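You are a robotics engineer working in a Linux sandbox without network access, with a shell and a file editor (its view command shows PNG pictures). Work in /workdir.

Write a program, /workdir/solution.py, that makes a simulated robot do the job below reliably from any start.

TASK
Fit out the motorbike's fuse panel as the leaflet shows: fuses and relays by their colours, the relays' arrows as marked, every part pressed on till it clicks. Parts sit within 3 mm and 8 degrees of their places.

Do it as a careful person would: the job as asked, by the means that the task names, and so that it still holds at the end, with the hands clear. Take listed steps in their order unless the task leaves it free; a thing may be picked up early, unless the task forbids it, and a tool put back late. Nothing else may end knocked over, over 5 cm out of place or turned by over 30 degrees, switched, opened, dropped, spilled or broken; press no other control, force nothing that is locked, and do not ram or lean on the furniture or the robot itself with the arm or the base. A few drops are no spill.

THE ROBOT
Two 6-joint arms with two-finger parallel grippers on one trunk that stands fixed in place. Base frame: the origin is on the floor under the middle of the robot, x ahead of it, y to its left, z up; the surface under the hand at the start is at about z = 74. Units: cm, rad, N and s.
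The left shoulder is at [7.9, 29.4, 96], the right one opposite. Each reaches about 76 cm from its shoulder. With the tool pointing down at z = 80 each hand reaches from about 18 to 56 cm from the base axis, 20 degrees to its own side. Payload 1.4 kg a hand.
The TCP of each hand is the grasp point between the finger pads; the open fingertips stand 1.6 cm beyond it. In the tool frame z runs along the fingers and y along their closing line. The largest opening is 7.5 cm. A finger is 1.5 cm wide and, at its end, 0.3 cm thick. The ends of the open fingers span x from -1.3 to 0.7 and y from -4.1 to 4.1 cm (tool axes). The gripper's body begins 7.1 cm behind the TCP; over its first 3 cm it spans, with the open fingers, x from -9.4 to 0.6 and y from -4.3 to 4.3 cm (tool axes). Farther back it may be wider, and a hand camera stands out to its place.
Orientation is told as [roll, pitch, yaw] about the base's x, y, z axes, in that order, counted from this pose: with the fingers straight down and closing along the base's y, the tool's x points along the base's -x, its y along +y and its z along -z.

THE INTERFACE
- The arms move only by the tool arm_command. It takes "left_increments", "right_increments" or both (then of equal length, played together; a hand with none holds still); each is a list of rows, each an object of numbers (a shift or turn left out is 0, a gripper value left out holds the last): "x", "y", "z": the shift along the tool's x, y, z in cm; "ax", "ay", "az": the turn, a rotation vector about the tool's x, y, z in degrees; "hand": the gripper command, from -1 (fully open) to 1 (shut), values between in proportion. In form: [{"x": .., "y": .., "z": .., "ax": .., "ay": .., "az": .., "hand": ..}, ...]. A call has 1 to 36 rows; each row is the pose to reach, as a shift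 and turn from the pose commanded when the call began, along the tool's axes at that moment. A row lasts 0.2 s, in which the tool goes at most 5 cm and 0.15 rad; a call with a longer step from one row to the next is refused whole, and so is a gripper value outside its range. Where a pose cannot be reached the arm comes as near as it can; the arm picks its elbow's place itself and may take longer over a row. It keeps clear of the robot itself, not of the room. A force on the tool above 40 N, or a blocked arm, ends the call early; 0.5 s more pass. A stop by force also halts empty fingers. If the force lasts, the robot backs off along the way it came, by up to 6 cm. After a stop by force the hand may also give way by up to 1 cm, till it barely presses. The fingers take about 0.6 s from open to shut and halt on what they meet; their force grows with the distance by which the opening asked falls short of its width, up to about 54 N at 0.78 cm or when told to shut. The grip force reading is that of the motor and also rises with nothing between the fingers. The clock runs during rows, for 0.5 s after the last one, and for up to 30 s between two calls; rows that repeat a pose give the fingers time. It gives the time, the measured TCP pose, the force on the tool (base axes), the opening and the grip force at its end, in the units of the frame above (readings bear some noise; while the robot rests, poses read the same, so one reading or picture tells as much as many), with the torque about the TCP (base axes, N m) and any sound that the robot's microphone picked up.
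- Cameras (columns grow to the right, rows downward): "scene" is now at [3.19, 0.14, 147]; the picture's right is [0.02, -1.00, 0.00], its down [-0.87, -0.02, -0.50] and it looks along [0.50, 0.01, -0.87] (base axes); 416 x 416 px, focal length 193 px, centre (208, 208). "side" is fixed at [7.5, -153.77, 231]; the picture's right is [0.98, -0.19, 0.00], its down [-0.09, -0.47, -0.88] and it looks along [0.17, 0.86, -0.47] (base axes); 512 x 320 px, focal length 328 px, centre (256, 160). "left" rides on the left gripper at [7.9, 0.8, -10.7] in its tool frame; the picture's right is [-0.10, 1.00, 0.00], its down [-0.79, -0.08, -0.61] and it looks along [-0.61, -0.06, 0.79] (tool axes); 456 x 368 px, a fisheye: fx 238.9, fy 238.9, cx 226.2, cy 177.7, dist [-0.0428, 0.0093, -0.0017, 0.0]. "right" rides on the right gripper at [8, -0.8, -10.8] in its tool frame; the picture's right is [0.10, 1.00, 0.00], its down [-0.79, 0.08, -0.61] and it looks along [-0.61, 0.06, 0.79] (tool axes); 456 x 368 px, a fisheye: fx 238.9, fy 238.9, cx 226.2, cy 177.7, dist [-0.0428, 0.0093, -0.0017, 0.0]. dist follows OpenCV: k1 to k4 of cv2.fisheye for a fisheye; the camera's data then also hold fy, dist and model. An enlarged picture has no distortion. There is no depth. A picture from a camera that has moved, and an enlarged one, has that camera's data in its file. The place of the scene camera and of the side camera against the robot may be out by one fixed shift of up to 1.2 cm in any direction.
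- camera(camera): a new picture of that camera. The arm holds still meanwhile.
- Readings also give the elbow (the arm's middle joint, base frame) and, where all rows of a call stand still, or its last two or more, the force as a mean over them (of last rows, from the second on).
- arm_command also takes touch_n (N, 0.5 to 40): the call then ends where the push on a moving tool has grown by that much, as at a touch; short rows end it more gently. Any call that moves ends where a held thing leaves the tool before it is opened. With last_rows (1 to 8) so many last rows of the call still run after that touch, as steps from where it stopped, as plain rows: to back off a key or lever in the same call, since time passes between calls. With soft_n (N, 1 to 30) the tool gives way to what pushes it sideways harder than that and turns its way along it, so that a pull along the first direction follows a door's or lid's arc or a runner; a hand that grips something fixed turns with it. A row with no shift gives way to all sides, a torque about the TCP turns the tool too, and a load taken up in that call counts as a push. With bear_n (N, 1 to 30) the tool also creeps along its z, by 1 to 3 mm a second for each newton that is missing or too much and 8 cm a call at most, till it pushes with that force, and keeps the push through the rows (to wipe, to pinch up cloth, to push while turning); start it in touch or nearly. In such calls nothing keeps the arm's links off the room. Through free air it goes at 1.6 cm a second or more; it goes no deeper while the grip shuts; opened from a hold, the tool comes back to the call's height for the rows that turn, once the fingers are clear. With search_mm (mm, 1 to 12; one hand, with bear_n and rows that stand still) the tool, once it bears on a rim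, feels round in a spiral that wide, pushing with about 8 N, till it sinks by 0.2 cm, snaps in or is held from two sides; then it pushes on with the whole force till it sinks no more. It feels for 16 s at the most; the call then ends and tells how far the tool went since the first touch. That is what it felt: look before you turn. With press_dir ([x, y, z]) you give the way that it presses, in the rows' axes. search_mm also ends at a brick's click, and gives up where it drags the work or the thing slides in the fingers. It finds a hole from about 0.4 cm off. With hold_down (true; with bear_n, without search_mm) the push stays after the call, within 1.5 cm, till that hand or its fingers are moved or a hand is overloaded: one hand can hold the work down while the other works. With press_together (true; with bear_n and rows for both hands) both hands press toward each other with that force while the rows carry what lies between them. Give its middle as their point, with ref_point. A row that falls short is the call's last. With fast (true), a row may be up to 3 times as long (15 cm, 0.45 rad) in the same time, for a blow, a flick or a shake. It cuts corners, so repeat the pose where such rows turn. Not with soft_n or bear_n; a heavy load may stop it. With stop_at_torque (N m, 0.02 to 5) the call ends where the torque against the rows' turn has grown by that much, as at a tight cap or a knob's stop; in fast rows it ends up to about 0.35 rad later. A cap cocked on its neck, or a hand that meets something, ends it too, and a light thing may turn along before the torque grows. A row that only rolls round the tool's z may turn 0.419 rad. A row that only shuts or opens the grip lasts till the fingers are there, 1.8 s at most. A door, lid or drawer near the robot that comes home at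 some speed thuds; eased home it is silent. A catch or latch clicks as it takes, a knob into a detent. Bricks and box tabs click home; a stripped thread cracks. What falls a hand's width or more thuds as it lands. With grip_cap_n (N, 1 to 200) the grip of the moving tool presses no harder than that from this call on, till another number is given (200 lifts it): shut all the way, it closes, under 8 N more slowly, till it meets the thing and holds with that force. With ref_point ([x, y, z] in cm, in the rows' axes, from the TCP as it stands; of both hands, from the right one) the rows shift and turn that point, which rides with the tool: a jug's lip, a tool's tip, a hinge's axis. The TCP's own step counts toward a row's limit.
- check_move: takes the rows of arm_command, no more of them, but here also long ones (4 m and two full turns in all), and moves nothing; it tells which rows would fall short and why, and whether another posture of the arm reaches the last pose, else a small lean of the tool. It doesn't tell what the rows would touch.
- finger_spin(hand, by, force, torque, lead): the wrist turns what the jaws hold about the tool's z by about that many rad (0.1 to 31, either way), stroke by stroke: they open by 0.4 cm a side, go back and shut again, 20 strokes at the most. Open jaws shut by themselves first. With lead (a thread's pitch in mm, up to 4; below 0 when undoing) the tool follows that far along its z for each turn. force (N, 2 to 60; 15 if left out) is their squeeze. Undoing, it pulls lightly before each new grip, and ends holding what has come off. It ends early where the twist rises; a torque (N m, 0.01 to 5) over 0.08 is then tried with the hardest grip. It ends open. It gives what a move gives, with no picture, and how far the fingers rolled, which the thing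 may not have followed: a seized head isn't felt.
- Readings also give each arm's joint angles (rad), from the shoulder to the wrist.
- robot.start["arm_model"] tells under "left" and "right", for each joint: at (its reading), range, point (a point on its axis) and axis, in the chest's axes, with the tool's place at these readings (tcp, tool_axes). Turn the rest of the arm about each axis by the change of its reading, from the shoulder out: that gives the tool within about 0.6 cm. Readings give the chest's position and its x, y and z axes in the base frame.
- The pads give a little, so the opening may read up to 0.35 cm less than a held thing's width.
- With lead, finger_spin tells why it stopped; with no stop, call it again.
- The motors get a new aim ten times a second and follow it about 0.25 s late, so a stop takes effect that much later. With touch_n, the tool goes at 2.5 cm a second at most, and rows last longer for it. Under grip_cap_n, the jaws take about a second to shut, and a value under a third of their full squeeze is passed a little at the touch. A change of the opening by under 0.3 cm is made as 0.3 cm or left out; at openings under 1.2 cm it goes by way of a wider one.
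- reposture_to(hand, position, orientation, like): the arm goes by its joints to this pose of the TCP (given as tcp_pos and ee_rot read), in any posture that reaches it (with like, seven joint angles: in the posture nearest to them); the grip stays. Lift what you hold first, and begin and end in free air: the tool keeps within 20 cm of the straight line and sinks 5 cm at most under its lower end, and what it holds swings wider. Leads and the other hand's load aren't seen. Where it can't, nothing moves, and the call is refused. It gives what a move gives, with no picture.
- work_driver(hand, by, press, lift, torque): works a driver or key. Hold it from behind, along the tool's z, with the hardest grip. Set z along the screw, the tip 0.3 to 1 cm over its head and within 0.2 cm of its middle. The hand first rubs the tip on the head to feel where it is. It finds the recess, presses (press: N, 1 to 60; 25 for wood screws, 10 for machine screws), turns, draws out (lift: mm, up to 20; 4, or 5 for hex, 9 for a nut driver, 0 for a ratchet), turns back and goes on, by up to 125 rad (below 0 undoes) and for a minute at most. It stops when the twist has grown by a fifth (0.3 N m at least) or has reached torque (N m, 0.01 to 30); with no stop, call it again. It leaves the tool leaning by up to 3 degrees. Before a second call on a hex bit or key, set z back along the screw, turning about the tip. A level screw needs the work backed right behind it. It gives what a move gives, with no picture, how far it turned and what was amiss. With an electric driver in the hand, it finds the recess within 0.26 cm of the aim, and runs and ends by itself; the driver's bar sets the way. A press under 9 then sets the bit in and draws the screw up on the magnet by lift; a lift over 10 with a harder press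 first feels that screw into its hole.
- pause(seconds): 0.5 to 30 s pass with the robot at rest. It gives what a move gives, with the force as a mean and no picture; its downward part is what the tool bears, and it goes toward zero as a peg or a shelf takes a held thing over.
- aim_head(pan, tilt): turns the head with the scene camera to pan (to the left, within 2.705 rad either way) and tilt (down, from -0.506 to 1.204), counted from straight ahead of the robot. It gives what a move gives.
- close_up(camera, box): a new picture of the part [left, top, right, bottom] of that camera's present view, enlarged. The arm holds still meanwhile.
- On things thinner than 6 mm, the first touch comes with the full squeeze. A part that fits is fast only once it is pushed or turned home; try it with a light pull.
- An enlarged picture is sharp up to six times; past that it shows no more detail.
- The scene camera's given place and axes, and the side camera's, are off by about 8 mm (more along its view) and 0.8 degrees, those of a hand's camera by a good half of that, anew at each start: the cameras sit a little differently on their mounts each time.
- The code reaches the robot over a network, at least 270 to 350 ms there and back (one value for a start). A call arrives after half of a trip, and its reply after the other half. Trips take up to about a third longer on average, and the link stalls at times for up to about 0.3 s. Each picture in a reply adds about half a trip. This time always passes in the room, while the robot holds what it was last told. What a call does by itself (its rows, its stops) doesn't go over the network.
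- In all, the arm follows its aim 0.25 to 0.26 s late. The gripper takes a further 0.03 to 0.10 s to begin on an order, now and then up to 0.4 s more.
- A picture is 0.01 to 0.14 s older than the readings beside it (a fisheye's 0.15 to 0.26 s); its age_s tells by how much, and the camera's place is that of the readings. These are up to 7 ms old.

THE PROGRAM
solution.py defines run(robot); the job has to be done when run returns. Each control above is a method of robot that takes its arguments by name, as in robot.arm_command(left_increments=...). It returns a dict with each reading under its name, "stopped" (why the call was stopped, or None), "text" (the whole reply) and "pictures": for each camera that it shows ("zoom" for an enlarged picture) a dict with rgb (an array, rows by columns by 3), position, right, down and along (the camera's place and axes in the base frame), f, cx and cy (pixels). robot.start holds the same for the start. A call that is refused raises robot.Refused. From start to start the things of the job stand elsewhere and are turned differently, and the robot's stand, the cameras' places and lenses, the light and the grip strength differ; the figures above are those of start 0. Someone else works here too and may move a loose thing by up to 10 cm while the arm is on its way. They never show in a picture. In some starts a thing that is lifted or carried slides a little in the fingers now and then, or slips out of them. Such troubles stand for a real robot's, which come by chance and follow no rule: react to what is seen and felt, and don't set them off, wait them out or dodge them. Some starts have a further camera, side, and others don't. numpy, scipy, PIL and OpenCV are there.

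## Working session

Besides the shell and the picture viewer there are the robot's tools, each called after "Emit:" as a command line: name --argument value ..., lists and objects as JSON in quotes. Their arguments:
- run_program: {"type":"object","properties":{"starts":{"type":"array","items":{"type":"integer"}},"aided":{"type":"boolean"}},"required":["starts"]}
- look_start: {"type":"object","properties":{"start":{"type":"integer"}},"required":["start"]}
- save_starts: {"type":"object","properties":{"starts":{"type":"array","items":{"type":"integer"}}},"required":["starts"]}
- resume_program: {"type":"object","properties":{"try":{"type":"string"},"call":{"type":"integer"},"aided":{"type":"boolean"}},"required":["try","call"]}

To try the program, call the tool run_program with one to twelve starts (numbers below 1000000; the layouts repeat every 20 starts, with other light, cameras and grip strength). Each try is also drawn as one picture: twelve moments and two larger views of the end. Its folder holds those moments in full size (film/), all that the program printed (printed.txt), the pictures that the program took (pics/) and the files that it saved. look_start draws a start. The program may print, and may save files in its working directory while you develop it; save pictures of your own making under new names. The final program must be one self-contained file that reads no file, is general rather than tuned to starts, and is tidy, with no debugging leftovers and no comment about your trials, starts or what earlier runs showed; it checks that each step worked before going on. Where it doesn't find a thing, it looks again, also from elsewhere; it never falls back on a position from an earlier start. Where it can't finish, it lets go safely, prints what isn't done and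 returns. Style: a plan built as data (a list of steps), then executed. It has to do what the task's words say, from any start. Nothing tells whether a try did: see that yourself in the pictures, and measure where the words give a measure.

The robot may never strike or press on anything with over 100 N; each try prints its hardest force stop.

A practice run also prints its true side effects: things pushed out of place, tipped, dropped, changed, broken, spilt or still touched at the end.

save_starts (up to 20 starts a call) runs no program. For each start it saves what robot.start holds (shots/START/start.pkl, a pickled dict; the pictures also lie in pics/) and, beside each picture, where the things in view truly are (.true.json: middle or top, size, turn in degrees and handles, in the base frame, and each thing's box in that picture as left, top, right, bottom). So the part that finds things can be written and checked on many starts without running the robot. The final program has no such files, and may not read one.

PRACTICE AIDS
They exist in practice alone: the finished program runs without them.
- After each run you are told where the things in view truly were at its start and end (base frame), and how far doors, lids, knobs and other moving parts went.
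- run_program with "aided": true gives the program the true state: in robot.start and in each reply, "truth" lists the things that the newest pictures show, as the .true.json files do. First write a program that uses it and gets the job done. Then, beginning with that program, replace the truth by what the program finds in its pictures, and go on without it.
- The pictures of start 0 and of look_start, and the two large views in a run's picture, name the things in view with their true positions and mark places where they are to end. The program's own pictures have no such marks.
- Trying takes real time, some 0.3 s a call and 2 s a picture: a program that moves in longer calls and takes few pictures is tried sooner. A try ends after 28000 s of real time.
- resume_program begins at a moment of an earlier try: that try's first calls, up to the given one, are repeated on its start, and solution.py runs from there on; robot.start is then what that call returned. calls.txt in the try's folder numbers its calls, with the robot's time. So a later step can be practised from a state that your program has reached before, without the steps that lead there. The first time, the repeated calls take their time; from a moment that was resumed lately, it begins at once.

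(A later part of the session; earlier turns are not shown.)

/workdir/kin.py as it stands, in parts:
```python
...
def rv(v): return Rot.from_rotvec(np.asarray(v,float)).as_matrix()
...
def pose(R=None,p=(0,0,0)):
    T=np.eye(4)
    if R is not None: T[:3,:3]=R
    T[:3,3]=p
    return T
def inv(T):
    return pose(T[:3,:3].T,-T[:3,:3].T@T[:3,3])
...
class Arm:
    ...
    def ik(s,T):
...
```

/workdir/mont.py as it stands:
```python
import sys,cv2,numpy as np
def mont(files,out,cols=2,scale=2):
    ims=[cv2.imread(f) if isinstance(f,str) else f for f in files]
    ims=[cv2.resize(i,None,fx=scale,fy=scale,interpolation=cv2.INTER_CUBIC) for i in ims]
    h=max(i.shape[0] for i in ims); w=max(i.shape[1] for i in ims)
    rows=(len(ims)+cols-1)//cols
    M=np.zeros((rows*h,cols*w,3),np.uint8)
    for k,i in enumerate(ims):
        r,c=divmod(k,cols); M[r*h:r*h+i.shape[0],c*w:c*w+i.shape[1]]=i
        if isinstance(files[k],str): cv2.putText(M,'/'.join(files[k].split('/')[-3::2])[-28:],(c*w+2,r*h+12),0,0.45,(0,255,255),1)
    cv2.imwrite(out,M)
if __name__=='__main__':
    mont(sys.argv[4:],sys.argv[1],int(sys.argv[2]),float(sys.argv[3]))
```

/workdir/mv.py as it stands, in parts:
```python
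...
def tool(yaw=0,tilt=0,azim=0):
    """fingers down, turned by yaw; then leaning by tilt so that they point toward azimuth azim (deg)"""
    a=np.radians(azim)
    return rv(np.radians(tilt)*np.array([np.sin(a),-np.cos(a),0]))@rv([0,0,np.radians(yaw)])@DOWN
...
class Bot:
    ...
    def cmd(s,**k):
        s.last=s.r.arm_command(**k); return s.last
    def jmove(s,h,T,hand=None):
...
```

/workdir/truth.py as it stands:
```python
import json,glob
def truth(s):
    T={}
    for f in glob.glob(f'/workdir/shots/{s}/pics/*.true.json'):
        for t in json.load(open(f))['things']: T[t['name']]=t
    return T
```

```bash
cd /workdir && cat t_panel.py t_parts.py t_fing.py t_cal2.py
```

```text
from dev import *
P=dict(px=8.,py=12.,pz=.4,bx=6.6,by=10.,top=3.4,rx=3.75,wy=7.2,bly=.4,fy=-6.45,ro=1.83,ri=1.5,rh=1.4,fo=1.9,fi=1.6,fh=1.4,fx=3.75,
 kx=-3.6,ky=4.2,kw=1.48,kl=5.15,kh=.6,sy=4.2,sp=2.4,sl=.87,sw=.17,sx=-3.6,cx0=-1.8,cx1=-1.05,cw=.82,ix=-3.55,iy=-6.5,iox=1.0,ioy=1.72,iix=.7,iiy=1.42,ih=1.0,tx0=.62,tx1=1.62,tw=.55,ox=0.,seam=0.)
sq=np.array([(-1,-1),(1,-1),(1,1),(-1,1)])
def build(P):
    g=type('o',(),P); t=g.top
    S=[box((g.ox,0,g.pz/2),(2*g.px,2*g.py,g.pz),'dark',weight=.5),box((0,0,(t+g.pz)/2),(2*g.bx,2*g.by,t-g.pz),'dark',weight=.3),
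       box((g.kx,g.ky,t+g.kh/2),(2*g.kw,2*g.kl,g.kh),'grey')]
    for y,c in((g.wy,'white'),(g.bly,'blue')):
        S+=collar(sq*g.ro,sq*g.ri,t,t+g.rh,c,(g.rx,y,0))
        S.append(prism(np.array([(g.tx0,0),(g.tx1,-g.tw),(g.tx1,g.tw)]),t,t+.01,'white',(0,y,0)))
    S+=collar(circle(g.fo,20),circle(g.fi,20),t,t+g.fh,'grey',(g.fx,g.fy,0))
    S+=collar(sq*(g.iox,g.ioy),sq*(g.iix,g.iiy),t,t+g.ih,'red',(g.ix,g.iy,0))
    for i,c in enumerate(('yellow','green','red','blue')):
        y=g.sy+(i-1.5)*g.sp
        S.append(box(((g.cx0+g.cx1)/2,y,t+.005),(g.cx1-g.cx0,2*g.cw,.01),c))
        S.append(box((g.sx,y,t+g.kh),(2*g.sl,2*g.sw,.01),'black'))
    return Shape(S)
if __name__=='__main__':
    S=build(P); items=[]
    for f in sorted(glob.glob('runs/004_start1/v_?z*.pkl')):
        v=load(f); T0=pose(rv([0,0,0]),(41,17,74)); best=None
        for dx in(-1,0,1):
          for dy in(-1,0,1):
            F=Fit([v],S,T0@pose(p=(dx,dy,0)),doubt(2,5),25,spacing=10)
            if best is None or F.score>best.score: best=F
        print(f,round(best.score,2),untwist(best.T)*[1,1,1,57.3,57.3,57.3]); items.append([v,best.T])
    P=refine(build,P,items,[k for k in P if k not in('sp','seam')],6)
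    pickle.dump((P,[(v.name,T) for v,T in items]),open('/tmp/panel.pkl','wb'))
    mont([draw(v,build(P),T,1.4) for v,T in [items[i] for i in (0,2,3,4,6,7)]],'/tmp/m.png',3,1)
from dev import *
from scipy.spatial.transform import Rotation as Rot
import sys,time
from truth import truth
def blade(at,axes,w,l,paint,th=.08,c=.14):
    return prism(np.array([(-w/2,0),(-w/2,c-l),(c-w/2,-l),(w/2-c,-l),(w/2,c-l),(w/2,0)]),-th/2,th/2,paint,at,axes,weight=.7)
O=lambda P:type('o',(),P)
def relay(P,col='blue'):
    g=O(P)
    return Shape([box((0,0,g.bh/2),(2.8,2.8,g.bh),'black'),box((0,0,(g.h+g.bh)/2),(g.w,g.w,g.h-g.bh),col,.08),
      prism(np.array([(g.a0,0),(g.a1,-g.aw),(g.a1,g.aw)]),g.h,g.h+.01,'white' if col=='blue' else 'black'),
      blade((g.p0,0,0),'yzx',g.pw,g.l,'brass'),blade((g.p1,0,0),'xzy',g.pw,g.l,'brass'),blade((g.p2,g.p3,0),'xzy',g.pw,g.l,'brass'),blade((g.p2,-g.p3,0),'xzy',g.pw,g.l,'brass')])
PR=dict(bh=.3,h=3.,w=2.66,a0=-.8,a1=.6,aw=.8,p0=.8,p1=-.8,p2=0.,p3=.84,pw=.63,l=1.1)
def fuse(P,col='yellow'):
    g=O(P)
    return Shape([box((0,0,g.h0/2),(g.w,g.t,g.h0),col,.04),box((0,0,(g.h+g.h0)/2),(1.91,g.t1,g.h-g.h0),col,.03)]+[blade((s*g.p,0,0),'xzy',g.pw,g.l,'metal',.07,.12) for s in(1,-1)])
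PF=dict(h0=1.1,h=1.25,w=1.82,t=.45,t1=.51,p=.47,pw=.52,l=.65)
def ign(P):
    g=O(P)
    return Shape([box((0,0,g.h/2),(g.t,5.6,g.h),'red',.15),box((0,0,-g.l/2),(g.pt,g.pw,g.l),'white',.08)]+[box((s*g.t/2,0,g.lz),(.02,g.lw,g.lh),'white') for s in(1,-1)])
PI=dict(h=3.6,t=2.4,l=1.2,pt=1.2,pw=2.5,lz=1.8,lw=4.4,lh=1.9)
def can(P):
    g=O(P); c=lambda r,z:np.c_[circle(r,24),np.full(24,z)]
    return Shape([(np.array([c(1.5,g.c),c(1.5,g.h-g.c)]),'metal',0,1),(np.array([c(1.5-g.c,0),c(1.5,g.c)]),'metal',0,1),(np.array([c(1.5,g.h-g.c),c(1.5-g.c,g.h)]),'metal',0,1)]+[blade((0,s*g.p,0),'xzy',g.pw,g.l,'brass') for s in(1,-1)])
PC=dict(h=3.6,c=.15,p=.5,pw=.63,l=1.1)
def lid(P):
    g=O(P)
    return Shape([box((0,0,g.h/2),(g.w,10.9,g.h),'metal',weight=.6)]+[box((s*g.lx,0,g.h),(g.lw,g.ll,.02),'white',weight=2) for s in(1,-1)])
PL=dict(h=2.4,w=3.5,lx=1.15,lw=.8,ll=2.6)
def rests(downs,n):
    out=[]
    for d in downs:
        R0=Rot.align_vectors([[0,0,-1]],[d])[0].as_matrix()
        out+=[rv([0,0,a])@R0 for a in np.arange(n)*2*np.pi/n]
    return out
if __name__=='__main__':
  T=truth(0); ims=[]
  ring=lambda n,m:[(np.cos(a),np.sin(a),0) for a in np.arange(m)*2*np.pi/n]
  for tags,build,P,downs in(((('b','blue relay'),),relay,PR,ring(4,4)),((('w','white relay'),),lambda P:relay(P,'white'),PR,ring(4,4)),((('y','yellow blade fuse'),),fuse,PF,[(0,1,0)]),((('i','red ignition unit'),),ign,PI,[(1,0,0)]),((('f','flasher can'),),can,PC,ring(12,6)),((('l','clear fuse lid'),),lid,PL,[(0,0,-1)])):
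    items=[]; S=build(P); mid=(S.points.min(0)+S.points.max(0))/2
    for tag,name in tags:
      for f in sorted(glob.glob(f'runs/005_start0/v_{tag}?.pkl')):
        v=load(f); t=time.time(); c=np.array(T[name]['centre'])
        C=candidates(v,S,[pose(R,c-R@mid) for R in rests(downs,36)],2,6); t1=time.time()
        Fs=[Fit([v],S,c,doubt(1,8,pose(p=mid)),20) for c in C]; F=max(Fs,key=lambda f:f.score)
        print(f[-6:],np.round([x.score for x in Fs],2),apply(F.T,mid)-c,F.T[:3,2],'%.1f %.1f'%(t1-t,time.time()-t1)); items.append([v,F.T])
    P=refine(build,P,items,iters=3,sig=.1)
    ims+=[draw(v,build(P),T_,.85) for v,T_ in items]
  mont(ims,'/tmp/m.png',5,1)
from dev import *
def fingers(w,g):
    S=[]
    lv=[(g['z0'],g['xa0'],g['xb0'],g['i0'],g['t0']),(g['z1'],g['xa1'],g['xb1'],g['i1'],g['t1']),(g['z2'],g['xa2'],g['xb2'],g['i2'],g['t2'])]
    for sg in(1,-1):
        R=[np.array([(xa,sg*(w/2+i),z),(xb,sg*(w/2+i),z),(xb,sg*(w/2+t),z),(xa,sg*(w/2+t),z)]) for z,xa,xb,i,t in lv]
        S+=[(np.array(R[k:k+2]),'dark',0.04,1.) for k in(0,1)]
        a=R[2]; S.append((np.array([a+[0,0,.3],a-[0,0,2]])+np.array([(-.3,-.1*sg,0),(.1,-.1*sg,0),(.1,.1*sg,0),(-.3,.1*sg,0)]),'hidden',0,0))
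    return Shape(S)
G=dict(z0=.9,xa0=-.55,xb0=.6,i0=0,t0=.2,z1=-1.6,xa1=-2.6,xb1=.65,i1=0.05,t1=.6,z2=-4.5,xa2=-5.3,xb2=.7,i2=0.15,t2=1.7)
groups=[]
def add(files,h,own):
    vs=[]
    for f in files:
        v=load(f); r=v.z['read']; v.camera=inv(read_pose(r,h))@v.camera; v.w=r[h+'_gripper_width']; vs.append(v)
    best=None
    for d in [(a,b,c) for a in(-.4,0,.4) for b in(-.4,0,.4) for c in(-.3,.3)]:
        F=Fit(vs[:1],fingers(vs[0].w,G),pose(p=d),doubt(.5,1 if own else 4),14,spacing=10)
        if best is None or F.score>best.score: best=F
    groups.append([vs,best.T,own])
add(sorted(glob.glob('runs/006_start1/v_h*.pkl'))+['runs/004_start1/v_Lz%d.pkl'%i for i in(0,1,3)],'left',1)
add(['runs/004_start1/v_Rz%d.pkl'%i for i in(1,2,4)],'right',1)
for k in(1,3,5,7,9,11,13): add(['runs/006_start1/v_g%02d.pkl'%k],'left',0)
free=[k for k in G if k not in('z0','xb0','z2')]; G0=dict(G)
for it in range(14):
    n=len(free); N=n+6*len(groups); H=np.zeros((N,N)); g=np.zeros(N); H[:n,:n]=np.eye(n)/.2**2; g[:n]=[(G0[k]-G[k])/.2**2 for k in free]; sc=[]
    for gi,(vs,T,own) in enumerate(groups):
        sl=slice(n+6*gi,n+6*gi+6); I=doubt(.5,.6 if own else 4); H[sl,sl]+=I; g[sl]+=I@untwist(inv(T))
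        for v in vs:
            S=fingers(v.w,G); o=Outline(v,S,T,4).measure(14); sh,Jp=o.slopes(T); pl,sure,m=o.match(sh,max(7-it*.7,1.3)); w=sure*o.weight
            X=lambda s:s.a[o.edge]+o.t[:,None]*(s.b-s.a)[o.edge]
            A=np.zeros((len(w),N)); A[:,sl]=Jp
            A[:,:n]=np.array([((X(fingers(v.w,{**G,k:G[k]+1e-3}))-X(S))*Jp[:,:3]).sum(1)/1e-3 for k in free]).T
            H+=(A.T*w)@A/2; g+=A.T@(w*(pl-sh))/2; sc.append(m@o.weight/o.weight.sum())
    dx=np.linalg.solve(H,g)
    for k,d in zip(free,dx): G[k]+=d
    for gi,gr in enumerate(groups): gr[1]=gr[1]@twist(dx[n+6*gi:n+6*gi+6])
print(np.round(sc,2)); print({k:round(float(v),3) for k,v in G.items()})
for vs,T,own in groups: print(untwist(T)*[1,1,1,57.3,57.3,57.3])
mont([draw(v,fingers(v.w,G),T,1.1,.5,6) for vs,T,own in [groups[i] for i in(0,2,3,5,7)] for v in vs[:4]],'/tmp/m.png',4,1)
from dev import *
from scipy.optimize import least_squares
out=pickle.load(open('/tmp/cal.pkl','rb')); st=pickle.load(open('shots/1/start.pkl','rb'))
piv=pose(p=(41,17,80))
def feats(a,q):
    T,P,A=a.fk(q,True)
    cs=[((P[1]+P[2])/2,1.2,1),((P[2]+P[3])/2,1.0,2),((P[3]+P[4])/2,.45,3),(P[5],.4,4),(apply(T,[-4,0,-9]),.6,5)]
    tau=np.array([sum(np.cross(c-P[j],[0,0,-m*9.8])@A[j] for c,m,k in cs if k>=j)/100 for j in range(6)])
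    return tau,P,A
for h,L in out.items():
    a=Arm(st,h); FF=[feats(a,l[0]) for l in L]
    for name,use in(('B+M','BM'),('B+M+dq','BMq'),('B+M+sag','BMk'),('B+M+dq+sag','BMqk'),('M+dq+sag','Mqk'),('B+M+dq+sag+backl','BMqks')):
        def res(x,show=False):
            B,M,dq,k,s=x[:6]*('B' in use),x[6:12],x[12:18]*('q' in use),x[18:24]*('k' in use),x[24:30]*('s' in use); r=[]
            for (q,Tr,C,Mo,f,_),(tau,P,A) in zip(L,FF):
                d=dq+k*tau+s*np.tanh(tau/.1); w=d@A; t=(d[:,None]*np.cross(A,Tr[:3,3]-P)).sum(0)
                T=pose(rv(w)@Tr[:3,:3],Tr[:3,3]+t)
                Cp=piv@twist(B)@inv(piv)@T@Mo@twist(M)
                e=untwist(inv(piv)@C@inv(Cp)@piv); r.append(e*[1,1,1,57.3,57.3,57.3])
            r=np.array(r)
            if show: return r
            return np.r_[(r/[.03,.03,.03,.12,.12,.12]).ravel(),x[:3]/2,x[3:6]/.1,x[6:9]/.4,x[9:12]/.01,x[12:18]/.015,x[18:24]/.01,x[24:]/.005]
        o=least_squares(res,np.zeros(30)); x=o.x
        print(h,name,'rms',res(x,True).std(0).round(2))
        if name in('B+M','B+M+dq+sag','B+M+dq+sag+backl'): print('   B',(x[:6]*[1,1,1,57.3,57.3,57.3]).round(2),'M',(x[6:12]*[1,1,1,57.3,57.3,57.3]).round(2),'dq',np.degrees(x[12:18]).round(1),'k',np.degrees(x[18:24]).round(2),'s',np.degrees(x[24:]).round(2))
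```

View /workdir/start0/pics/000_scene.png

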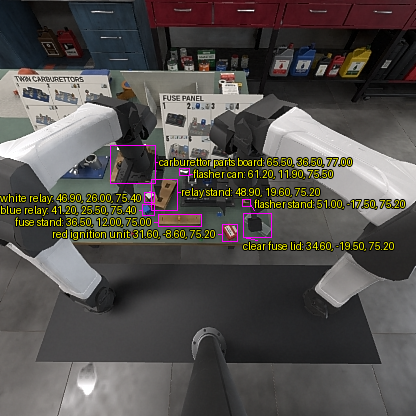

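```bash
cd /workdir && ls runs runs/003_start1 runs/003_start1/pics; python3 -c "
from truth import truth
import numpy as np
for s in range(20):
    T=truth(s)
    print('---',s)
    for k,t in T.items():
        if s==0: print(k,t)
" ; python3 mont.py /tmp/m.png 2 2 runs/003_start{1,6,8,12}/pics/006_zoom.png
```

```text
runs:
002_start0
003_start1
003_start12
003_start6
003_start8
004_start1
005_start0
006_start1
007_start1

runs/003_start1:
calls.txt
film
film.png
pics
printed.txt
solution.py

runs/003_start1/pics:
000_left.json
000_left.png
000_right.json
000_right.png
000_scene.json
000_scene.png
000_side.json
000_side.png
005_scene.json
005_scene.png
006_zoom.json
006_zoom.png
007_zoom.json
007_zoom.png
--- 0
yellow blade fuse {'name': 'yellow blade fuse', 'centre': [31.0, 10.9, 74.3], 'size': [0.5, 1.9, 1.9], 'yaw': 90.0, 'tilt': 90, 'foot_top_z': [74.0, 74.5], 'box': [152, 61, 169, 75]}
red blade fuse {'name': 'red blade fuse', 'centre': [30.7, 29.9, 74.3], 'size': [0.5, 1.9, 1.9], 'yaw': -55.0, 'tilt': 90, 'foot_top_z': [74.0, 74.5], 'box': [281, 38, 299, 56]}
blue blade fuse {'name': 'blue blade fuse', 'centre': [39.7, -4.4, 74.3], 'size': [0.5, 1.9, 1.9], 'yaw': -1.0, 'tilt': 90, 'foot_top_z': [74.0, 74.5], 'box': [90, 129, 102, 142]}
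green blade fuse {'name': 'green blade fuse', 'centre': [28.9, 3.0, 74.3], 'size': [0.5, 1.9, 1.9], 'yaw': -67.0, 'tilt': 90, 'foot_top_z': [74.0, 74.5], 'box': [104, 59, 121, 76]}
white relay {'name': 'white relay', 'centre': [46.9, 26.0, 75.4], 'size': [2.8, 2.8, 4.1], 'yaw': -44.0, 'tilt': 90, 'foot_top_z': [74.0, 76.8], 'box': [258, 135, 285, 163]}
blue relay {'name': 'blue relay', 'centre': [41.2, 25.5, 75.4], 'size': [2.8, 2.8, 4.1], 'yaw': 138.0, 'tilt': 90, 'foot_top_z': [74.0, 76.8], 'box': [252, 99, 285, 130]}
flasher can {'name': 'flasher can', 'centre': [61.2, 11.9, 75.5], 'size': [3.0, 3.0, 4.7], 'yaw': -102.0, 'tilt': 90, 'foot_top_z': [74.0, 77.0], 'box': [194, 208, 217, 223]}
red ignition unit {'name': 'red ignition unit', 'centre': [31.6, -8.6, 75.2], 'size': [5.6, 2.4, 4.8], 'yaw': -152.0, 'tilt': 90, 'foot_top_z': [74.0, 76.4], 'box': [43, 78, 84, 125]}
clear fuse lid {'name': 'clear fuse lid', 'centre': [34.6, -19.5, 75.2], 'size': [10.9, 3.5, 2.4], 'yaw': 49.0, 'tilt': 0, 'foot_top_z': [74.0, 76.4], 'box': [10, 104, 59, 156]}
orange blade fuse {'name': 'orange blade fuse', 'centre': [36.5, 12.0, 76.3], 'size': [0.5, 1.9, 1.9], 'yaw': -90.0, 'tilt': 0, 'foot_top_z': [75.3, 77.2], 'box': [169, 97, 177, 112]}
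fuse stand {'name': 'fuse stand', 'centre': [36.5, 12.0, 75.0], 'size': [17.0, 4.4, 2.0], 'yaw': -90.0, 'tilt': 0, 'foot_top_z': [74.0, 76.0], 'box': [118, 76, 233, 127]}
relay stand {'name': 'relay stand', 'centre': [48.9, 19.6, 75.2], 'size': [6.0, 14.0, 2.5], 'yaw': -108.0, 'tilt': 0, 'foot_top_z': [74.0, 76.5], 'box': [213, 120, 264, 198]}
float chamber lid {'name': 'float chamber lid', 'centre': [58.7, 36.2, 77.2], 'size': [5.6, 5.6, 4.0], 'yaw': -90.0, 'tilt': 0, 'foot_top_z': [75.2, 79.2], 'box': [318, 180, 336, 198]}
flasher stand {'name': 'flasher stand', 'centre': [51.0, -17.5, 75.2], 'size': [6.0, 14.0, 2.5], 'yaw': -90.0, 'tilt': 0, 'foot_top_z': [74.0, 76.5], 'box': [47, 162, 98, 220]}
brass float {'name': 'brass float', 'centre': [65.2, 31.5, 77.8], 'size': [3.8, 3.8, 5.2], 'yaw': -90.0, 'tilt': 0, 'foot_top_z': [75.2, 80.4]}
carburettor parts board {'name': 'carburettor parts board', 'centre': [65.5, 36.5, 77.0], 'size': [18.0, 20.0, 6.0], 'yaw': -90.0, 'tilt': 0, 'foot_top_z': [74.0, 80.0], 'box': [279, 170, 363, 249]}
--- 1
--- 2
--- 3
--- 4
--- 5
--- 6
--- 7
--- 8
--- 9
--- 10
--- 11
--- 12
--- 13
--- 14
--- 15
--- 16
--- 17
--- 18
--- 19
```

View /tmp/m.png

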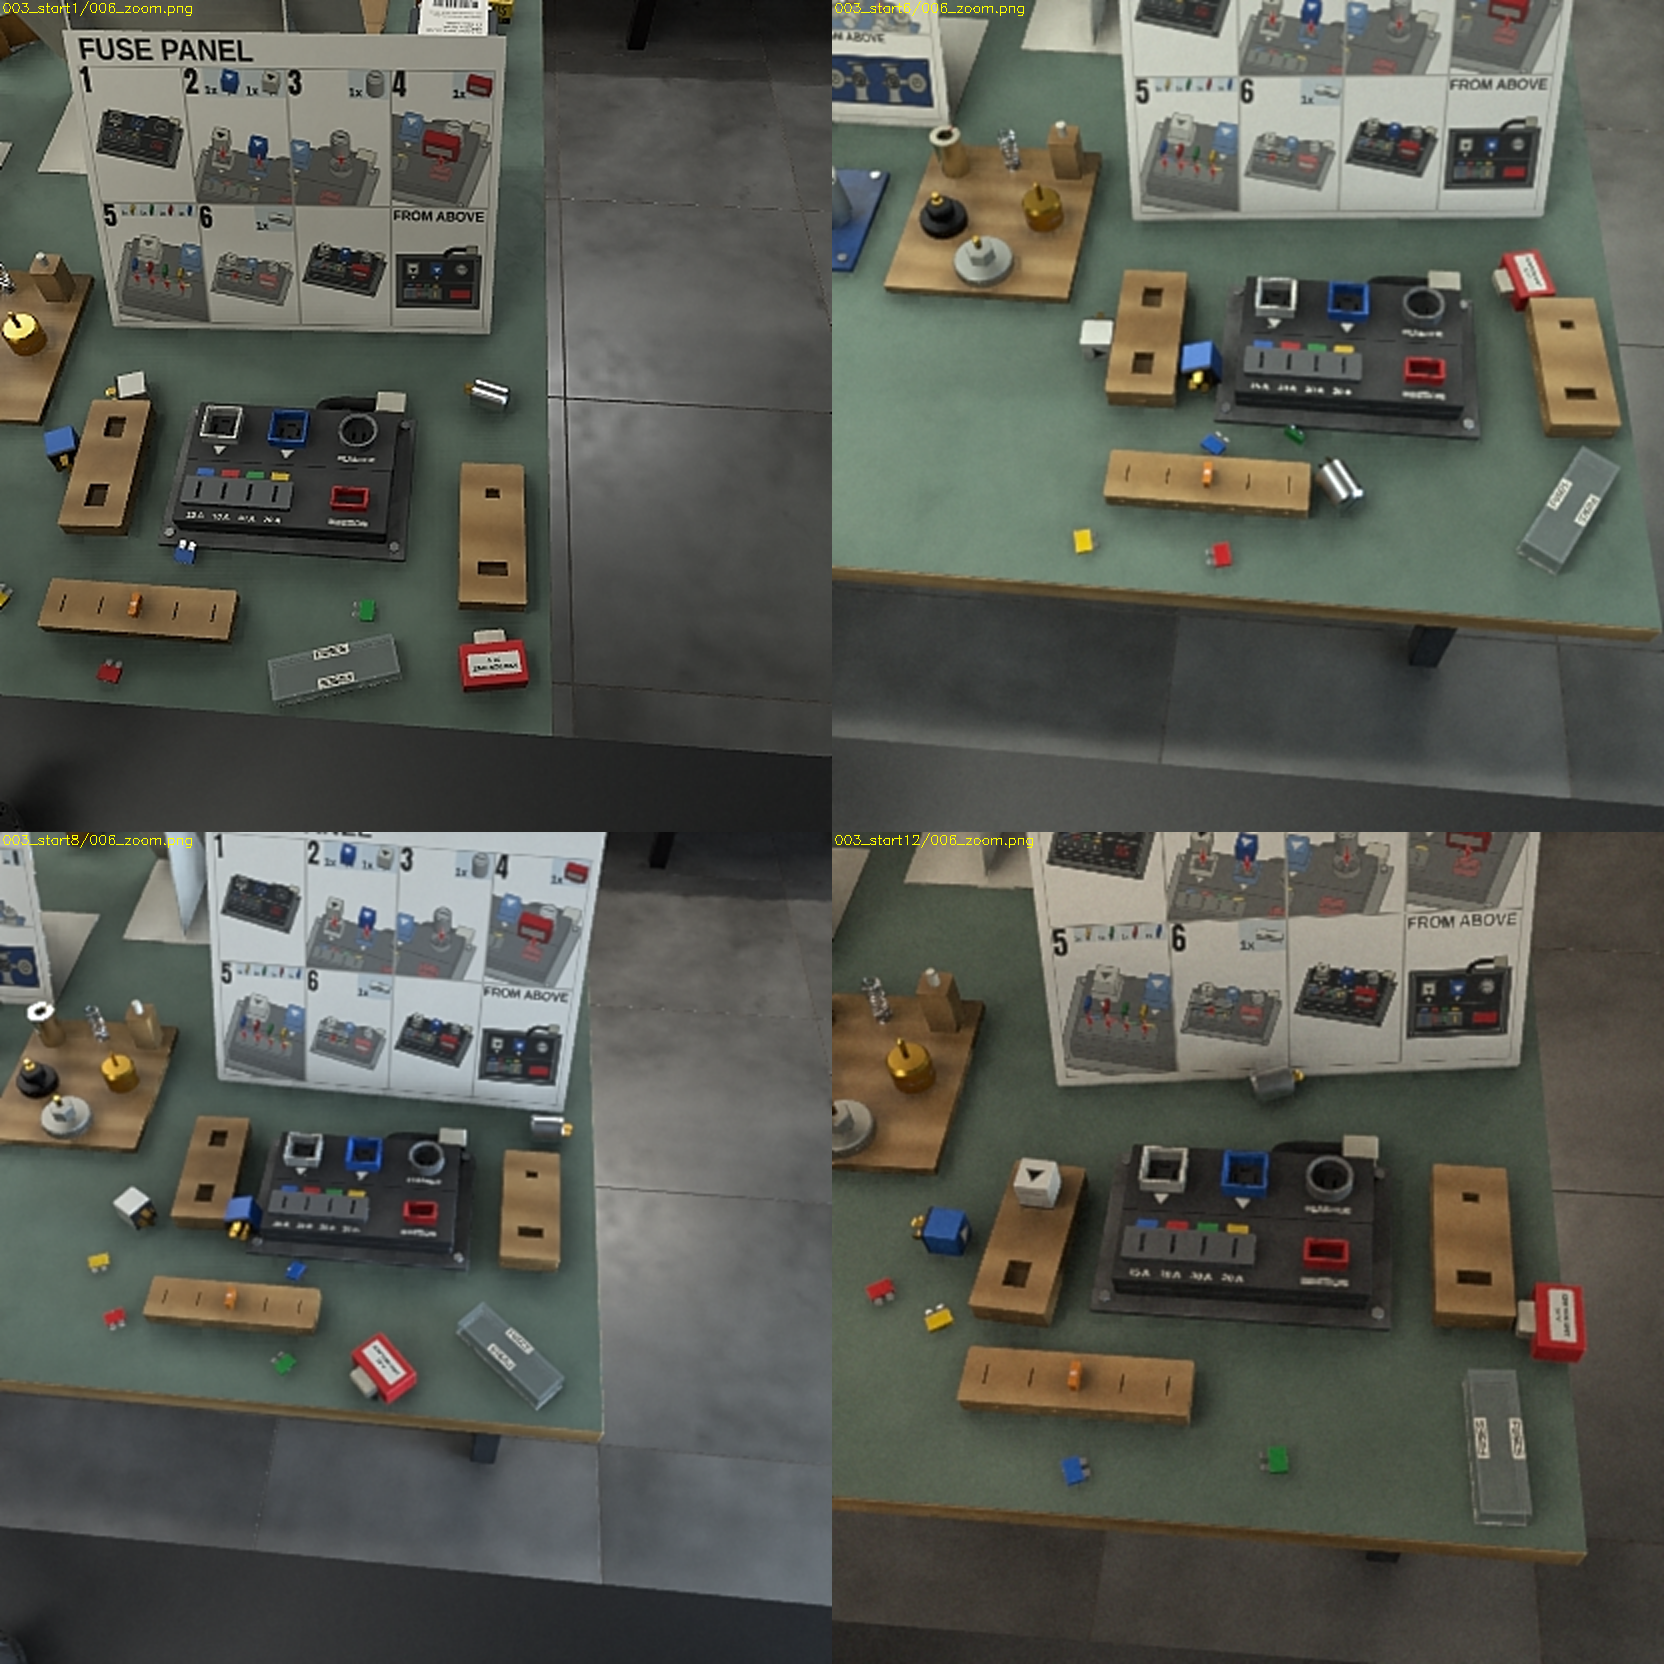

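```bash
cd /workdir && python3 -c "
from truth import truth
import numpy as np
N=['blue relay','white relay','flasher can','red ignition unit','yellow blade fuse','green blade fuse','red blade fuse','blue blade fuse','clear fuse lid']
for s in range(20):
    T=truth(s); P=np.array(T['fuse stand']['centre'][:2])+(14.5,-10)
    print(s,'P',P,' | '.join('%s %.0f,%.0f y%.0f t%.0f'%(n.split()[0][:1]+n.split()[-1][:2],*T[n]['centre'][:2],T[n]['yaw'],T[n]['tilt']) if n in T else n+' ?' for n in N))
"
```

```text
0 P [51.  2.] bre 41,26 y138 t90 | wre 47,26 y-44 t90 | fca 61,12 y-102 t90 | run 32,-9 y-152 t90 | yfu 31,11 y90 t90 | gfu 29,3 y-67 t90 | rfu 31,30 y-55 t90 | bfu 40,-4 y-1 t90 | cli 35,-20 y49 t0
1 P [41. 17.] bre 42,38 y25 t90 | wre 50,34 y-70 t90 | fca 52,-3 y-108 t90 | run 24,-5 y99 t90 | yfu 27,41 y-26 t90 | gfu 28,7 y90 t90 | rfu 21,29 y-8 t90 | bfu 33,24 y172 t114 | cli 23,9 y-73 t0
2 P [46. 12.] bre 41,35 y33 t90 | wre 58,31 y131 t90 | fca 54,4 y94 t101 | run 24,16 y-103 t90 | yfu 31,37 y144 t90 | gfu 35,15 y-146 t90 | rfu 38,27 y3 t90 | bfu 32,8 y77 t90 | cli 31,-9 y-6 t0
3 P [46. 12.] bre 43,36 y164 t90 | wre 56,27 y43 t90 | fca 24,5 y75 t90 | run 32,5 y-111 t90 | yfu 37,39 y106 t90 | gfu 37,14 y159 t90 | rfu 29,38 y-104 t90 | bfu 26,28 y59 t90 | cli 31,-7 y55 t0
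4 P [46. 17.] bre 48,40 y-165 t90 | wre 55,38 y-136 t90 | fca 29,2 y-60 t90 | run 37,14 y-92 t93 | yfu 42,43 y-90 t90 | gfu 38,21 y128 t90 | rfu 26,28 y-79 t90 | bfu 42,39 y-68 t90 | cli 28,11 y102 t0
5 P [51.  2.] bre 42,22 y36 t90 | wre 58,12 y90 t93 | fca 59,-15 y3 t90 | run 40,-11 y-117 t90 | yfu 33,24 y80 t90 | gfu 30,15 y175 t90 | rfu 39,30 y-170 t90 | bfu 31,8 y-59 t90 | cli 35,-3 y-15 t0
6 P [56. -3.] bre 53,9 y93 t90 | wre 56,19 y-177 t90 | fca 42,-4 y123 t90 | run 66,-21 y14 t90 | yfu 36,16 y-73 t90 | gfu 47,0 y146 t180 | rfu 35,6 y104 t90 | bfu 46,7 y-35 t90 | cli 42,-23 y-32 t0
7 P [46.  7.] bre 42,32 y5 t90 | wre 53,25 y61 t90 | fca 30,-14 y109 t90 | run 40,-8 y-179 t41 | yfu 32,32 y-69 t90 | gfu 28,4 y45 t90 | rfu 26,26 y-148 t90 | bfu 26,21 y15 t90 | cli 30,-5 y-37 t0
8 P [56. 12.] bre 51,23 y90 t90 | wre 52,34 y57 t90 | fca 67,-10 y91 t90 | run 36,7 y44 t90 | yfu 46,37 y-159 t90 | gfu 36,16 y51 t90 | rfu 39,34 y-149 t90 | bfu 46,16 y-108 t90 | cli 39,-6 y-133 t0
9 P [51. 12.] bre 50,37 y122 t90 | wre 57,32 y30 t90 | fca 30,-5 y-77 t90 | run 44,-2 y-170 t36 | yfu 40,38 y-70 t90 | gfu 40,19 y18 t90 | rfu 41,28 y86 t90 | bfu 32,24 y10 t90 | cli 37,8 y-161 t0
10 P [51.  2.] bre 42,17 y-77 t90 | wre 61,15 y149 t90 | fca 59,-7 y-92 t90 | run 49,-23 y-179 t90 | yfu 41,29 y162 t90 | gfu 31,-3 y168 t90 | red blade fuse ? | bfu 31,20 y109 t90 | cli 36,-16 y-18 t0
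11 P [51.  7.] bre 46,31 y150 t90 | wre 61,29 y-18 t90 | fca 64,3 y5 t90 | run 41,-14 y-72 t90 | yfu 41,28 y-26 t90 | gfu 40,3 y-49 t90 | rfu 42,16 y180 t90 | bfu 42,-5 y-160 t90 | cli 33,-4 y92 t0
12 P [51.  7.] bre 49,30 y-95 t90 | wre 53,22 y-94 t0 | fca 67,4 y-156 t90 | run 44,-18 y-2 t90 | yfu 42,29 y33 t90 | gfu 32,2 y99 t90 | rfu 44,34 y-146 t90 | bfu 30,16 y-67 t90 | cli 34,-14 y-177 t0
13 P [51. 12.] bre 48,30 y86 t0 | wre 49,38 y165 t90 | fca 57,-5 y-56 t90 | run 46,-3 y-147 t0 | yfu 40,42 y172 t90 | gfu 38,10 y-171 t90 | rfu 39,37 y48 t90 | bfu 42,21 y144 t90 | cli 36,-4 y-78 t0
14 P [51.  7.] bre 46,31 y21 t90 | wre 62,27 y159 t90 | fca 33,5 y-7 t90 | run 47,-9 y102 t35 | yfu 36,29 y-118 t90 | gfu 31,-0 y123 t90 | rfu 42,20 y-166 t90 | bfu 31,20 y-155 t90 | cli 37,-8 y-93 t0
15 P [46.  2.] bre 51,23 y-25 t90 | wre 60,12 y-14 t108 | fca 49,-14 y79 t90 | run 34,-8 y128 t90 | yfu 38,27 y-166 t90 | gfu 24,0 y-107 t90 | rfu 42,14 y-173 t90 | bfu 25,14 y-77 t90 | cli 26,-9 y-79 t0
16 P [56.  7.] bre 54,30 y-141 t90 | wre 60,29 y-12 t90 | fca 60,-18 y-164 t180 | run 44,-16 y-165 t90 | yfu 46,19 y75 t90 | gfu 36,13 y124 t90 | rfu 48,32 y-97 t90 | bfu 47,11 y5 t90 | cli 39,2 y-54 t0
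17 P [51.  7.] bre 50,32 y-24 t90 | wre 55,19 y90 t90 | fca 39,-0 y124 t90 | run 32,-2 y-91 t90 | yfu 40,29 y-121 t90 | gfu 38,6 y-112 t90 | rfu 43,35 y-97 t90 | bfu 42,18 y-89 t90 | cli 37,-13 y-41 t0
18 P [41.  7.] bre 46,18 y90 t98 | wre 52,25 y-114 t90 | fca 31,1 y153 t90 | run 23,-2 y-57 t90 | yfu 30,27 y-5 t90 | gfu 29,6 y-97 t90 | rfu 30,19 y87 t90 | bfu 33,13 y178 t90 | cli 24,-14 y176 t0
19 P [56. -3.] bre 49,22 y51 t90 | wre 61,18 y-8 t90 | fca 63,-29 y141 t90 | run 44,-25 y48 t90 | yfu 42,21 y7 t90 | gfu 32,8 y135 t90 | rfu 37,22 y9 t90 | bfu 42,4 y-90 t0 | cli 40,-14 y-17 t0
```

```bash
cd /workdir && cat > solution.py <<'EOF'
import sys,os,time; sys.path.insert(0,'/workdir')
from mv import *
def run(robot):
    t0=time.time(); print('begin',t0)
    b=Bot(robot)
    X=np.array([36,0,102.])
    L=pose(tool(yaw=-90,tilt=-0,azim=0),X)
    L=pose(rv([np.radians(-45),0,0])@tool(yaw=90-180),X)
    for yawL in (-90,90,0):
        L=pose(rv([np.radians(-45),0,0])@tool(yaw=yawL),X); print(yawL,b.arm['left'].ik(L))
    L=pose(rv([np.radians(-45),0,0])@tool(yaw=-90),X)
    R=pose(rv([np.radians(45),0,0])@tool(yaw=0),X); print(b.arm['right'].ik(R))
    b.jmove('right',pose(tool(yaw=-50),[24,-56,100]))
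    b.jmove('left',L)
    b.jmove('right',R@pose(p=(0,0,-10)))
    for d in (6,8,10,12,14):
        r=robot.check_move(right_increments=[{'z':z} for z in np.linspace(1,d,6).tolist()]); print(d,r['text'][:400])
    for k in range(10):
        r=b.cmd(right_increments=[{'z':1.0}],touch_n=10); print(k,np.round((inv(b.T('left'))@b.T('right'))[:3,3],2),r['stopped'],r['right_contact_force'])
        if k==9 or r['stopped']: print(r['text']); break
    robot.camera(camera='left'); robot.camera(camera='right'); robot.close_up(camera='scene',box=[140,160,280,300])
    b.cmd(right_increments=[{'z':-3.0},{'z':-6.0}])
    print('end',time.time())
EOF
```

```text
(no output)
```

Emit:
run_program --starts '[0,1,2]'

```text
start 0: the program ran to its end; ended at 29 s after 22 calls; force stops 0; side effects: none; picture: runs/008_start0/film.png
truly, at the start (base frame, cm): yellow blade fuse middle [31.0, 10.9, 74.3], turned 90.0 degrees; red blade fuse middle [30.7, 29.9, 74.3], turned -55.0 degrees; blue blade fuse middle [39.7, -4.4, 74.3], turned -1.0 degrees; green blade fuse middle [28.9, 3.0, 74.3], turned -67.0 degrees; white relay middle [46.9, 26.0, 75.4], turned -44.0 degrees; blue relay middle [41.2, 25.5, 75.4], turned 138.0 degrees; flasher can middle [61.2, 11.9, 75.5], turned -102.0 degrees; red ignition unit middle [31.6, -8.6, 75.2], turned -152.0 degrees; clear fuse lid middle [34.6, -19.5, 75.2], turned 49.0 degrees; orange blade fuse middle [36.5, 12.0, 76.3], turned -90.0 degrees; fuse stand middle [36.5, 12.0, 75.0], turned -90.0 degrees; relay stand middle [48.9, 19.6, 75.2], turned -108.0 degrees; float chamber lid middle [58.7, 36.2, 77.2], turned -90.0 degrees; flasher stand middle [51.0, -17.5, 75.2], turned -90.0 degrees; brass float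 middle [65.2, 31.5, 77.8], turned -90.0 degrees; carburettor parts board middle [65.5, 36.5, 77.0], turned -90.0 degrees
truly, at the end (base frame, cm): yellow blade fuse middle [31.0, 10.9, 74.3], turned 90.0 degrees; red blade fuse middle [30.7, 29.9, 74.3], turned -55.0 degrees; blue blade fuse middle [39.7, -4.4, 74.3], turned -1.0 degrees; green blade fuse middle [28.9, 3.0, 74.3], turned -67.0 degrees; white relay middle [46.9, 26.0, 75.4], turned -44.0 degrees; blue relay middle [41.2, 25.5, 75.4], turned 138.0 degrees; flasher can middle [61.2, 11.9, 75.5], turned -102.0 degrees; red ignition unit middle [31.6, -8.6, 75.2], turned -152.0 degrees; clear fuse lid middle [34.6, -19.5, 75.2], turned 49.0 degrees; orange blade fuse middle [36.5, 12.0, 76.3], turned -90.0 degrees; fuse stand middle [36.5, 12.0, 75.0], turned -90.0 degrees; relay stand middle [48.9, 19.6, 75.2], turned -108.0 degrees; flasher stand middle [51.0, -17.5, 75.2], turned -90.0 degrees; fuse panel leaflet middle [75.3, -0.5, 87.3], turned -90.0 degrees
begin 1798837280.2240243
-90 (array([ 0.61730711,  0.22545429,  1.52569669,  0.86572529,  0.9562312 ,
       -0.78346116]), np.float64(0.6701647081191728))
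90 (array([0.46741814, 0.14363866, 1.85470514, 0.71991031, 0.88762126,
       2.19071406]), np.float64(-0.1312240635888724))
0 (array([0.48763885, 0.32865071, 1.50322982, 0.87154671, 0.89606498,
       0.64352733]), np.float64(0.6643432893716867))
(array([0.48763885, 0.32865071, 1.50322982, 0.87154671, 0.89606498,
       0.64352733]), np.float64(0.6643432893716867))
6 every row is in reach
8 every row is in reach
10 every row is in reach
12 every row is in reach
14 every row is in reach
0 [-9.63 -0.42 -0.05] None [2.7, 0.0, 1.5]
1 [-8.6  -0.38 -0.08] None [2.9, -1.5, 0.9]
2 [-7.59 -0.4  -0.1 ] None [2.0, 0.2, 1.5]
3 [-6.74 -0.42 -0.02] None [1.9, -0.8, 0.5]
4 [-6.15 -0.42  0.18] None [1.8, -4.7, 2.2]
5 [-5.61 -0.42  0.31] None [0.7, -7.7, 1.4]
6 [-5.1  -0.41  0.49] None [0.9, -8.5, 1.6]
7 [-4.16 -0.35  0.66] None [1.7, -7.1, 3.8]
8 [-3.95 -0.15  0.7 ] None [0.6, -10.5, 4.0]
9 [-3.95 -0.03  0.84] None [-2.4, -14.2, 5.1]
t: 26.0
left_tcp_pos: [35.33, 2.56, 100.6]
left_ee_rot: [-0.089, -0.669, -1.423]
left_contact_force: [2.5, 12.5, -2.0]
left_wrist_torque: [-1.23, 0.27, 0.68]
left_gripper_width: 7.5
left_gripper_force: 0.0
left_joint angles: [0.602, 0.225, 0.0, 1.532, 0.956, 1.033, -0.733]
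left_elbow: [12.5, 25.5, 121.7]
right_tcp_pos: [35.76, -1.03, 102.4]
right_ee_rot: [0.77, 0.018, -0.021]
right_contact_force: [-2.4, -14.2, 5.1]
right_wrist_torque: [1.02, -0.21, -0.68]
right_gripper_width: 7.44
right_gripper_force: 0.1
right_joint angles: [0.469, 0.311, 0.0, 1.504, 0.911, 0.902, 0.644]
right_elbow: [15.01, -25.37, 121.09]
right joints allow a turn about the tool's z of: [1.396, -2.793]
chest position: [0.01, -0.0, 96.01]
chest axes: [[1.0, 0.0, 0.0], [0.0, 1.0, 0.0], [0.0, 0.0, 1.0]]
head pan, tilt: [0.017, 1.047]
end 1798837297.315789

start 1: the program ran to its end; ended at 29 s after 22 calls; force stops 0; side effects: none; picture: runs/008_start1/film.png
truly, at the start (base frame, cm): yellow blade fuse middle [27.3, 40.6, 74.3], turned -26.0 degrees; red blade fuse middle [21.4, 28.6, 74.3], turned -8.0 degrees; blue blade fuse middle [32.6, 24.4, 74.6], turned 172.0 degrees; green blade fuse middle [28.3, 7.1, 74.3], turned 90.0 degrees; white relay middle [49.5, 34.0, 75.4], turned -70.0 degrees; blue relay middle [42.0, 38.5, 75.4], turned 25.0 degrees; flasher can middle [51.8, -3.3, 75.5], turned -108.0 degrees; red ignition unit middle [24.4, -4.6, 75.2], turned 99.0 degrees; clear fuse lid middle [22.6, 8.9, 75.2], turned -73.0 degrees; orange blade fuse middle [26.5, 27.0, 76.3], turned -90.0 degrees; flasher stand middle [36.1, -4.3, 75.2], turned -88.0 degrees; fuse stand middle [26.5, 27.0, 75.0], turned -90.0 degrees; relay stand middle [40.9, 33.7, 75.2], turned -88.0 degrees; float chamber lid middle [48.7, 51.2, 77.2], turned -90.0 degrees; brass float middle [55.2, 46.5, 77.8], turned -90.0 degrees; carburettor parts board middle [55.5, 51.5, 77.0], turned -90.0 degrees
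truly, at the end (base frame, cm): yellow blade fuse middle [27.3, 40.6, 74.3], turned -26.0 degrees; red blade fuse middle [21.4, 28.6, 74.3], turned -8.0 degrees; blue blade fuse middle [32.6, 24.4, 74.6], turned 172.0 degrees; green blade fuse middle [28.3, 7.1, 74.3], turned 90.0 degrees; white relay middle [49.5, 34.0, 75.4], turned -70.0 degrees; blue relay middle [42.0, 38.5, 75.4], turned 25.0 degrees; flasher can middle [51.8, -3.3, 75.5], turned -108.0 degrees; red ignition unit middle [24.4, -4.6, 75.2], turned 99.0 degrees; clear fuse lid middle [22.6, 8.9, 75.2], turned -73.0 degrees; flasher stand middle [36.1, -4.3, 75.2], turned -88.0 degrees; orange blade fuse middle [26.5, 27.0, 76.3], turned -90.0 degrees; fuse stand middle [26.5, 27.0, 75.0], turned -90.0 degrees; fuse panel leaflet middle [69.3, 17.8, 87.3], turned -87.0 degrees; relay stand middle [40.9, 33.7, 75.2], turned -88.0 degrees
begin 1798837280.2458484
-90 (array([ 0.61699247,  0.22619484,  1.52395971,  0.86691394,  0.95607361,
       -0.78379449]), np.float64(0.6689760599455519))
90 (array([0.46715003, 0.1442086 , 1.85321685, 0.72102766, 0.88751115,
       2.19039885]), np.float64(-0.13090885422557808))
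0 (array([0.48739789, 0.32938284, 1.50143532, 0.87278367, 0.89596276,
       0.64324787]), np.float64(0.6631063329159073))
(array([0.48739789, 0.32938284, 1.50143532, 0.87278367, 0.89596276,
       0.64324787]), np.float64(0.6631063329159073))
6 every row is in reach
8 every row is in reach
10 every row is in reach
12 every row is in reach
14 every row is in reach
0 [-9.37 -0.45  0.02] None [3.0, 0.2, 1.2]
1 [-8.31 -0.58 -0.08] None [1.2, -0.5, 0.4]
2 [-7.29 -0.59 -0.1 ] None [0.9, 0.3, 1.9]
3 [-6.32 -0.56 -0.06] None [1.8, 0.4, 1.5]
4 [-5.5  -0.51 -0.1 ] None [1.5, -0.9, 2.3]
5 [-5.27 -0.39 -0.03] None [2.5, -3.6, 2.9]
6 [-5.1  -0.19  0.01] None [1.5, -6.9, 3.1]
7 [-4.92 -0.07  0.08] None [0.6, -9.9, 6.2]
8 [-4.75  0.11  0.14] None [0.9, -12.9, 5.2]
9 [-4.69  0.2   0.43] None [0.8, -15.1, 7.3]
t: 25.9
left_tcp_pos: [34.57, 3.43, 100.5]
left_ee_rot: [-0.129, -0.623, -1.379]
left_contact_force: [-0.6, 14.8, -3.8]
left_wrist_torque: [-1.33, 0.26, 0.82]
left_gripper_width: 7.49
left_gripper_force: 0.0
left_joint angles: [0.6, 0.225, 0.0, 1.524, 1.014, 1.047, -0.719]
left_elbow: [12.5, 25.51, 121.69]
right_tcp_pos: [35.49, -0.54, 102.87]
right_ee_rot: [0.792, 0.01, -0.003]
right_contact_force: [0.8, -15.1, 7.3]
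right_wrist_torque: [1.21, -0.12, -0.66]
right_gripper_width: 7.44
right_gripper_force: 0.1
right_joint angles: [0.478, 0.304, 0.0, 1.506, 0.899, 0.883, 0.642]
right_elbow: [14.8, -25.42, 121.2]
right joints allow a turn about the tool's z of: [1.396, -2.793]
chest position: [-0.01, 0.0, 95.99]
chest axes: [[1.0, 0.0, 0.0], [0.0, 1.0, 0.0], [0.0, 0.0, 1.0]]
head pan, tilt: [0.351, 1.117]
end 1798837297.0944784

start 2: the program ran to its end; ended at 28 s after 22 calls; force stops 0; side effects: none; picture: runs/008_start2/film.png
truly, at the start (base frame, cm): yellow blade fuse middle [31.3, 36.8, 74.3], turned 144.0 degrees; red blade fuse middle [38.0, 26.9, 74.3], turned 3.0 degrees; blue blade fuse middle [31.9, 8.0, 74.3], turned 77.0 degrees; green blade fuse middle [35.3, 15.0, 74.3], turned -146.0 degrees; white relay middle [58.0, 31.3, 75.4], turned 131.0 degrees; blue relay middle [41.1, 35.3, 75.4], turned 33.0 degrees; flasher can middle [54.4, 3.9, 77.0], turned 94.0 degrees; red ignition unit middle [24.4, 16.2, 75.2], turned -103.0 degrees; clear fuse lid middle [30.9, -8.7, 75.2], turned -6.0 degrees; orange blade fuse middle [31.5, 22.0, 76.3], turned -90.0 degrees; fuse stand middle [31.5, 22.0, 75.0], turned -90.0 degrees; flasher stand middle [46.0, -7.5, 75.2], turned -90.0 degrees; relay stand middle [49.3, 26.9, 75.2], turned -90.0 degrees; float chamber lid middle [53.7, 46.2, 77.2], turned -90.0 degrees; brass float middle [60.2, 41.5, 77.8], turned -90.0 degrees; carburettor parts board middle [60.5, 46.5, 77.0], turned -90.0 degrees
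truly, at the end (base frame, cm): yellow blade fuse middle [31.3, 36.8, 74.3], turned 144.0 degrees; red blade fuse middle [38.0, 26.9, 74.3], turned 3.0 degrees; blue blade fuse middle [31.9, 8.0, 74.3], turned 77.0 degrees; green blade fuse middle [35.3, 15.0, 74.3], turned -146.0 degrees; white relay middle [58.0, 31.3, 75.4], turned 131.0 degrees; blue relay middle [41.1, 35.3, 75.4], turned 33.0 degrees; flasher can middle [54.4, 3.9, 77.0], turned 94.0 degrees; red ignition unit middle [24.4, 16.2, 75.2], turned -103.0 degrees; clear fuse lid middle [30.9, -8.7, 75.2], turned -6.0 degrees; flasher stand middle [46.0, -7.5, 75.2], turned -90.0 degrees; orange blade fuse middle [31.5, 22.0, 76.3], turned -90.0 degrees; fuse stand middle [31.5, 22.0, 75.0], turned -90.0 degrees; relay stand middle [49.3, 26.9, 75.2], turned -90.0 degrees; fuse panel leaflet middle [74.3, 12.8, 87.3], turned -94.0 degrees
begin 1798837280.245323
-90 (array([ 0.61714976,  0.22577711,  1.5256812 ,  0.86551409,  0.95615238,
       -0.78362786]), np.float64(0.6703759115220826))
90 (array([0.46728405, 0.14406471, 1.85460538, 0.71968354, 0.88756618,
       2.19055642]), np.float64(-0.13106642409629066))
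0 (array([0.48751834, 0.3290331 , 1.50310385, 0.8713776 , 0.89601385,
       0.64338757]), np.float64(0.6645124035372725))
(array([0.48751834, 0.3290331 , 1.50310385, 0.8713776 , 0.89601385,
       0.64338757]), np.float64(0.6645124035372725))
6 every row is in reach
8 every row is in reach
10 every row is in reach
12 every row is in reach
14 every row is in reach
0 [-9.42  0.25 -0.08] None [3.7, -0.1, 1.7]
1 [-8.39  0.23 -0.13] None [2.1, 0.1, 1.5]
2 [-7.25  0.12 -0.27] None [2.8, -0.5, 2.2]
3 [-6.36  0.13 -0.24] None [1.6, -0.4, 2.1]
4 [-5.48  0.11 -0.26] None [0.7, -1.7, 1.3]
5 [-4.65  0.17 -0.08] None [1.5, -2.0, 2.0]
6 [-3.84  0.16  0.1 ] None [0.8, -3.5, 0.8]
7 [-3.25  0.16  0.27] None [1.0, -5.8, 1.6]
8 [-3.05  0.36  0.39] None [0.4, -7.9, 4.3]
9 [-2.97  0.45  0.46] None [0.3, -10.8, 4.3]
t: 25.6
left_tcp_pos: [35.37, 1.96, 100.99]
left_ee_rot: [-0.066, -0.696, -1.457]
left_contact_force: [0.3, 9.5, -1.4]
left_wrist_torque: [-0.94, 0.1, 0.54]
left_gripper_width: 7.5
left_gripper_force: 0.2
left_joint angles: [0.609, 0.218, 0.0, 1.536, 0.934, 1.019, -0.74]
left_elbow: [12.31, 25.61, 121.81]
right_tcp_pos: [36.08, -0.57, 102.52]
right_ee_rot: [0.782, 0.018, -0.008]
right_contact_force: [0.3, -10.8, 4.3]
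right_wrist_torque: [0.8, -0.12, -0.45]
right_gripper_width: 7.45
right_gripper_force: 0.1
right_joint angles: [0.473, 0.332, 0.0, 1.477, 0.913, 0.888, 0.639]
right_elbow: [15.39, -25.2, 120.99]
right joints allow a turn about the tool's z of: [1.396, -2.793]
chest position: [-0.0, 0.0, 96.02]
chest axes: [[1.0, 0.0, 0.0], [0.0, 1.0, 0.0], [0.0, 0.0, 1.0]]
head pan, tilt: [0.293, 1.077]
end 1798837297.5557983
```

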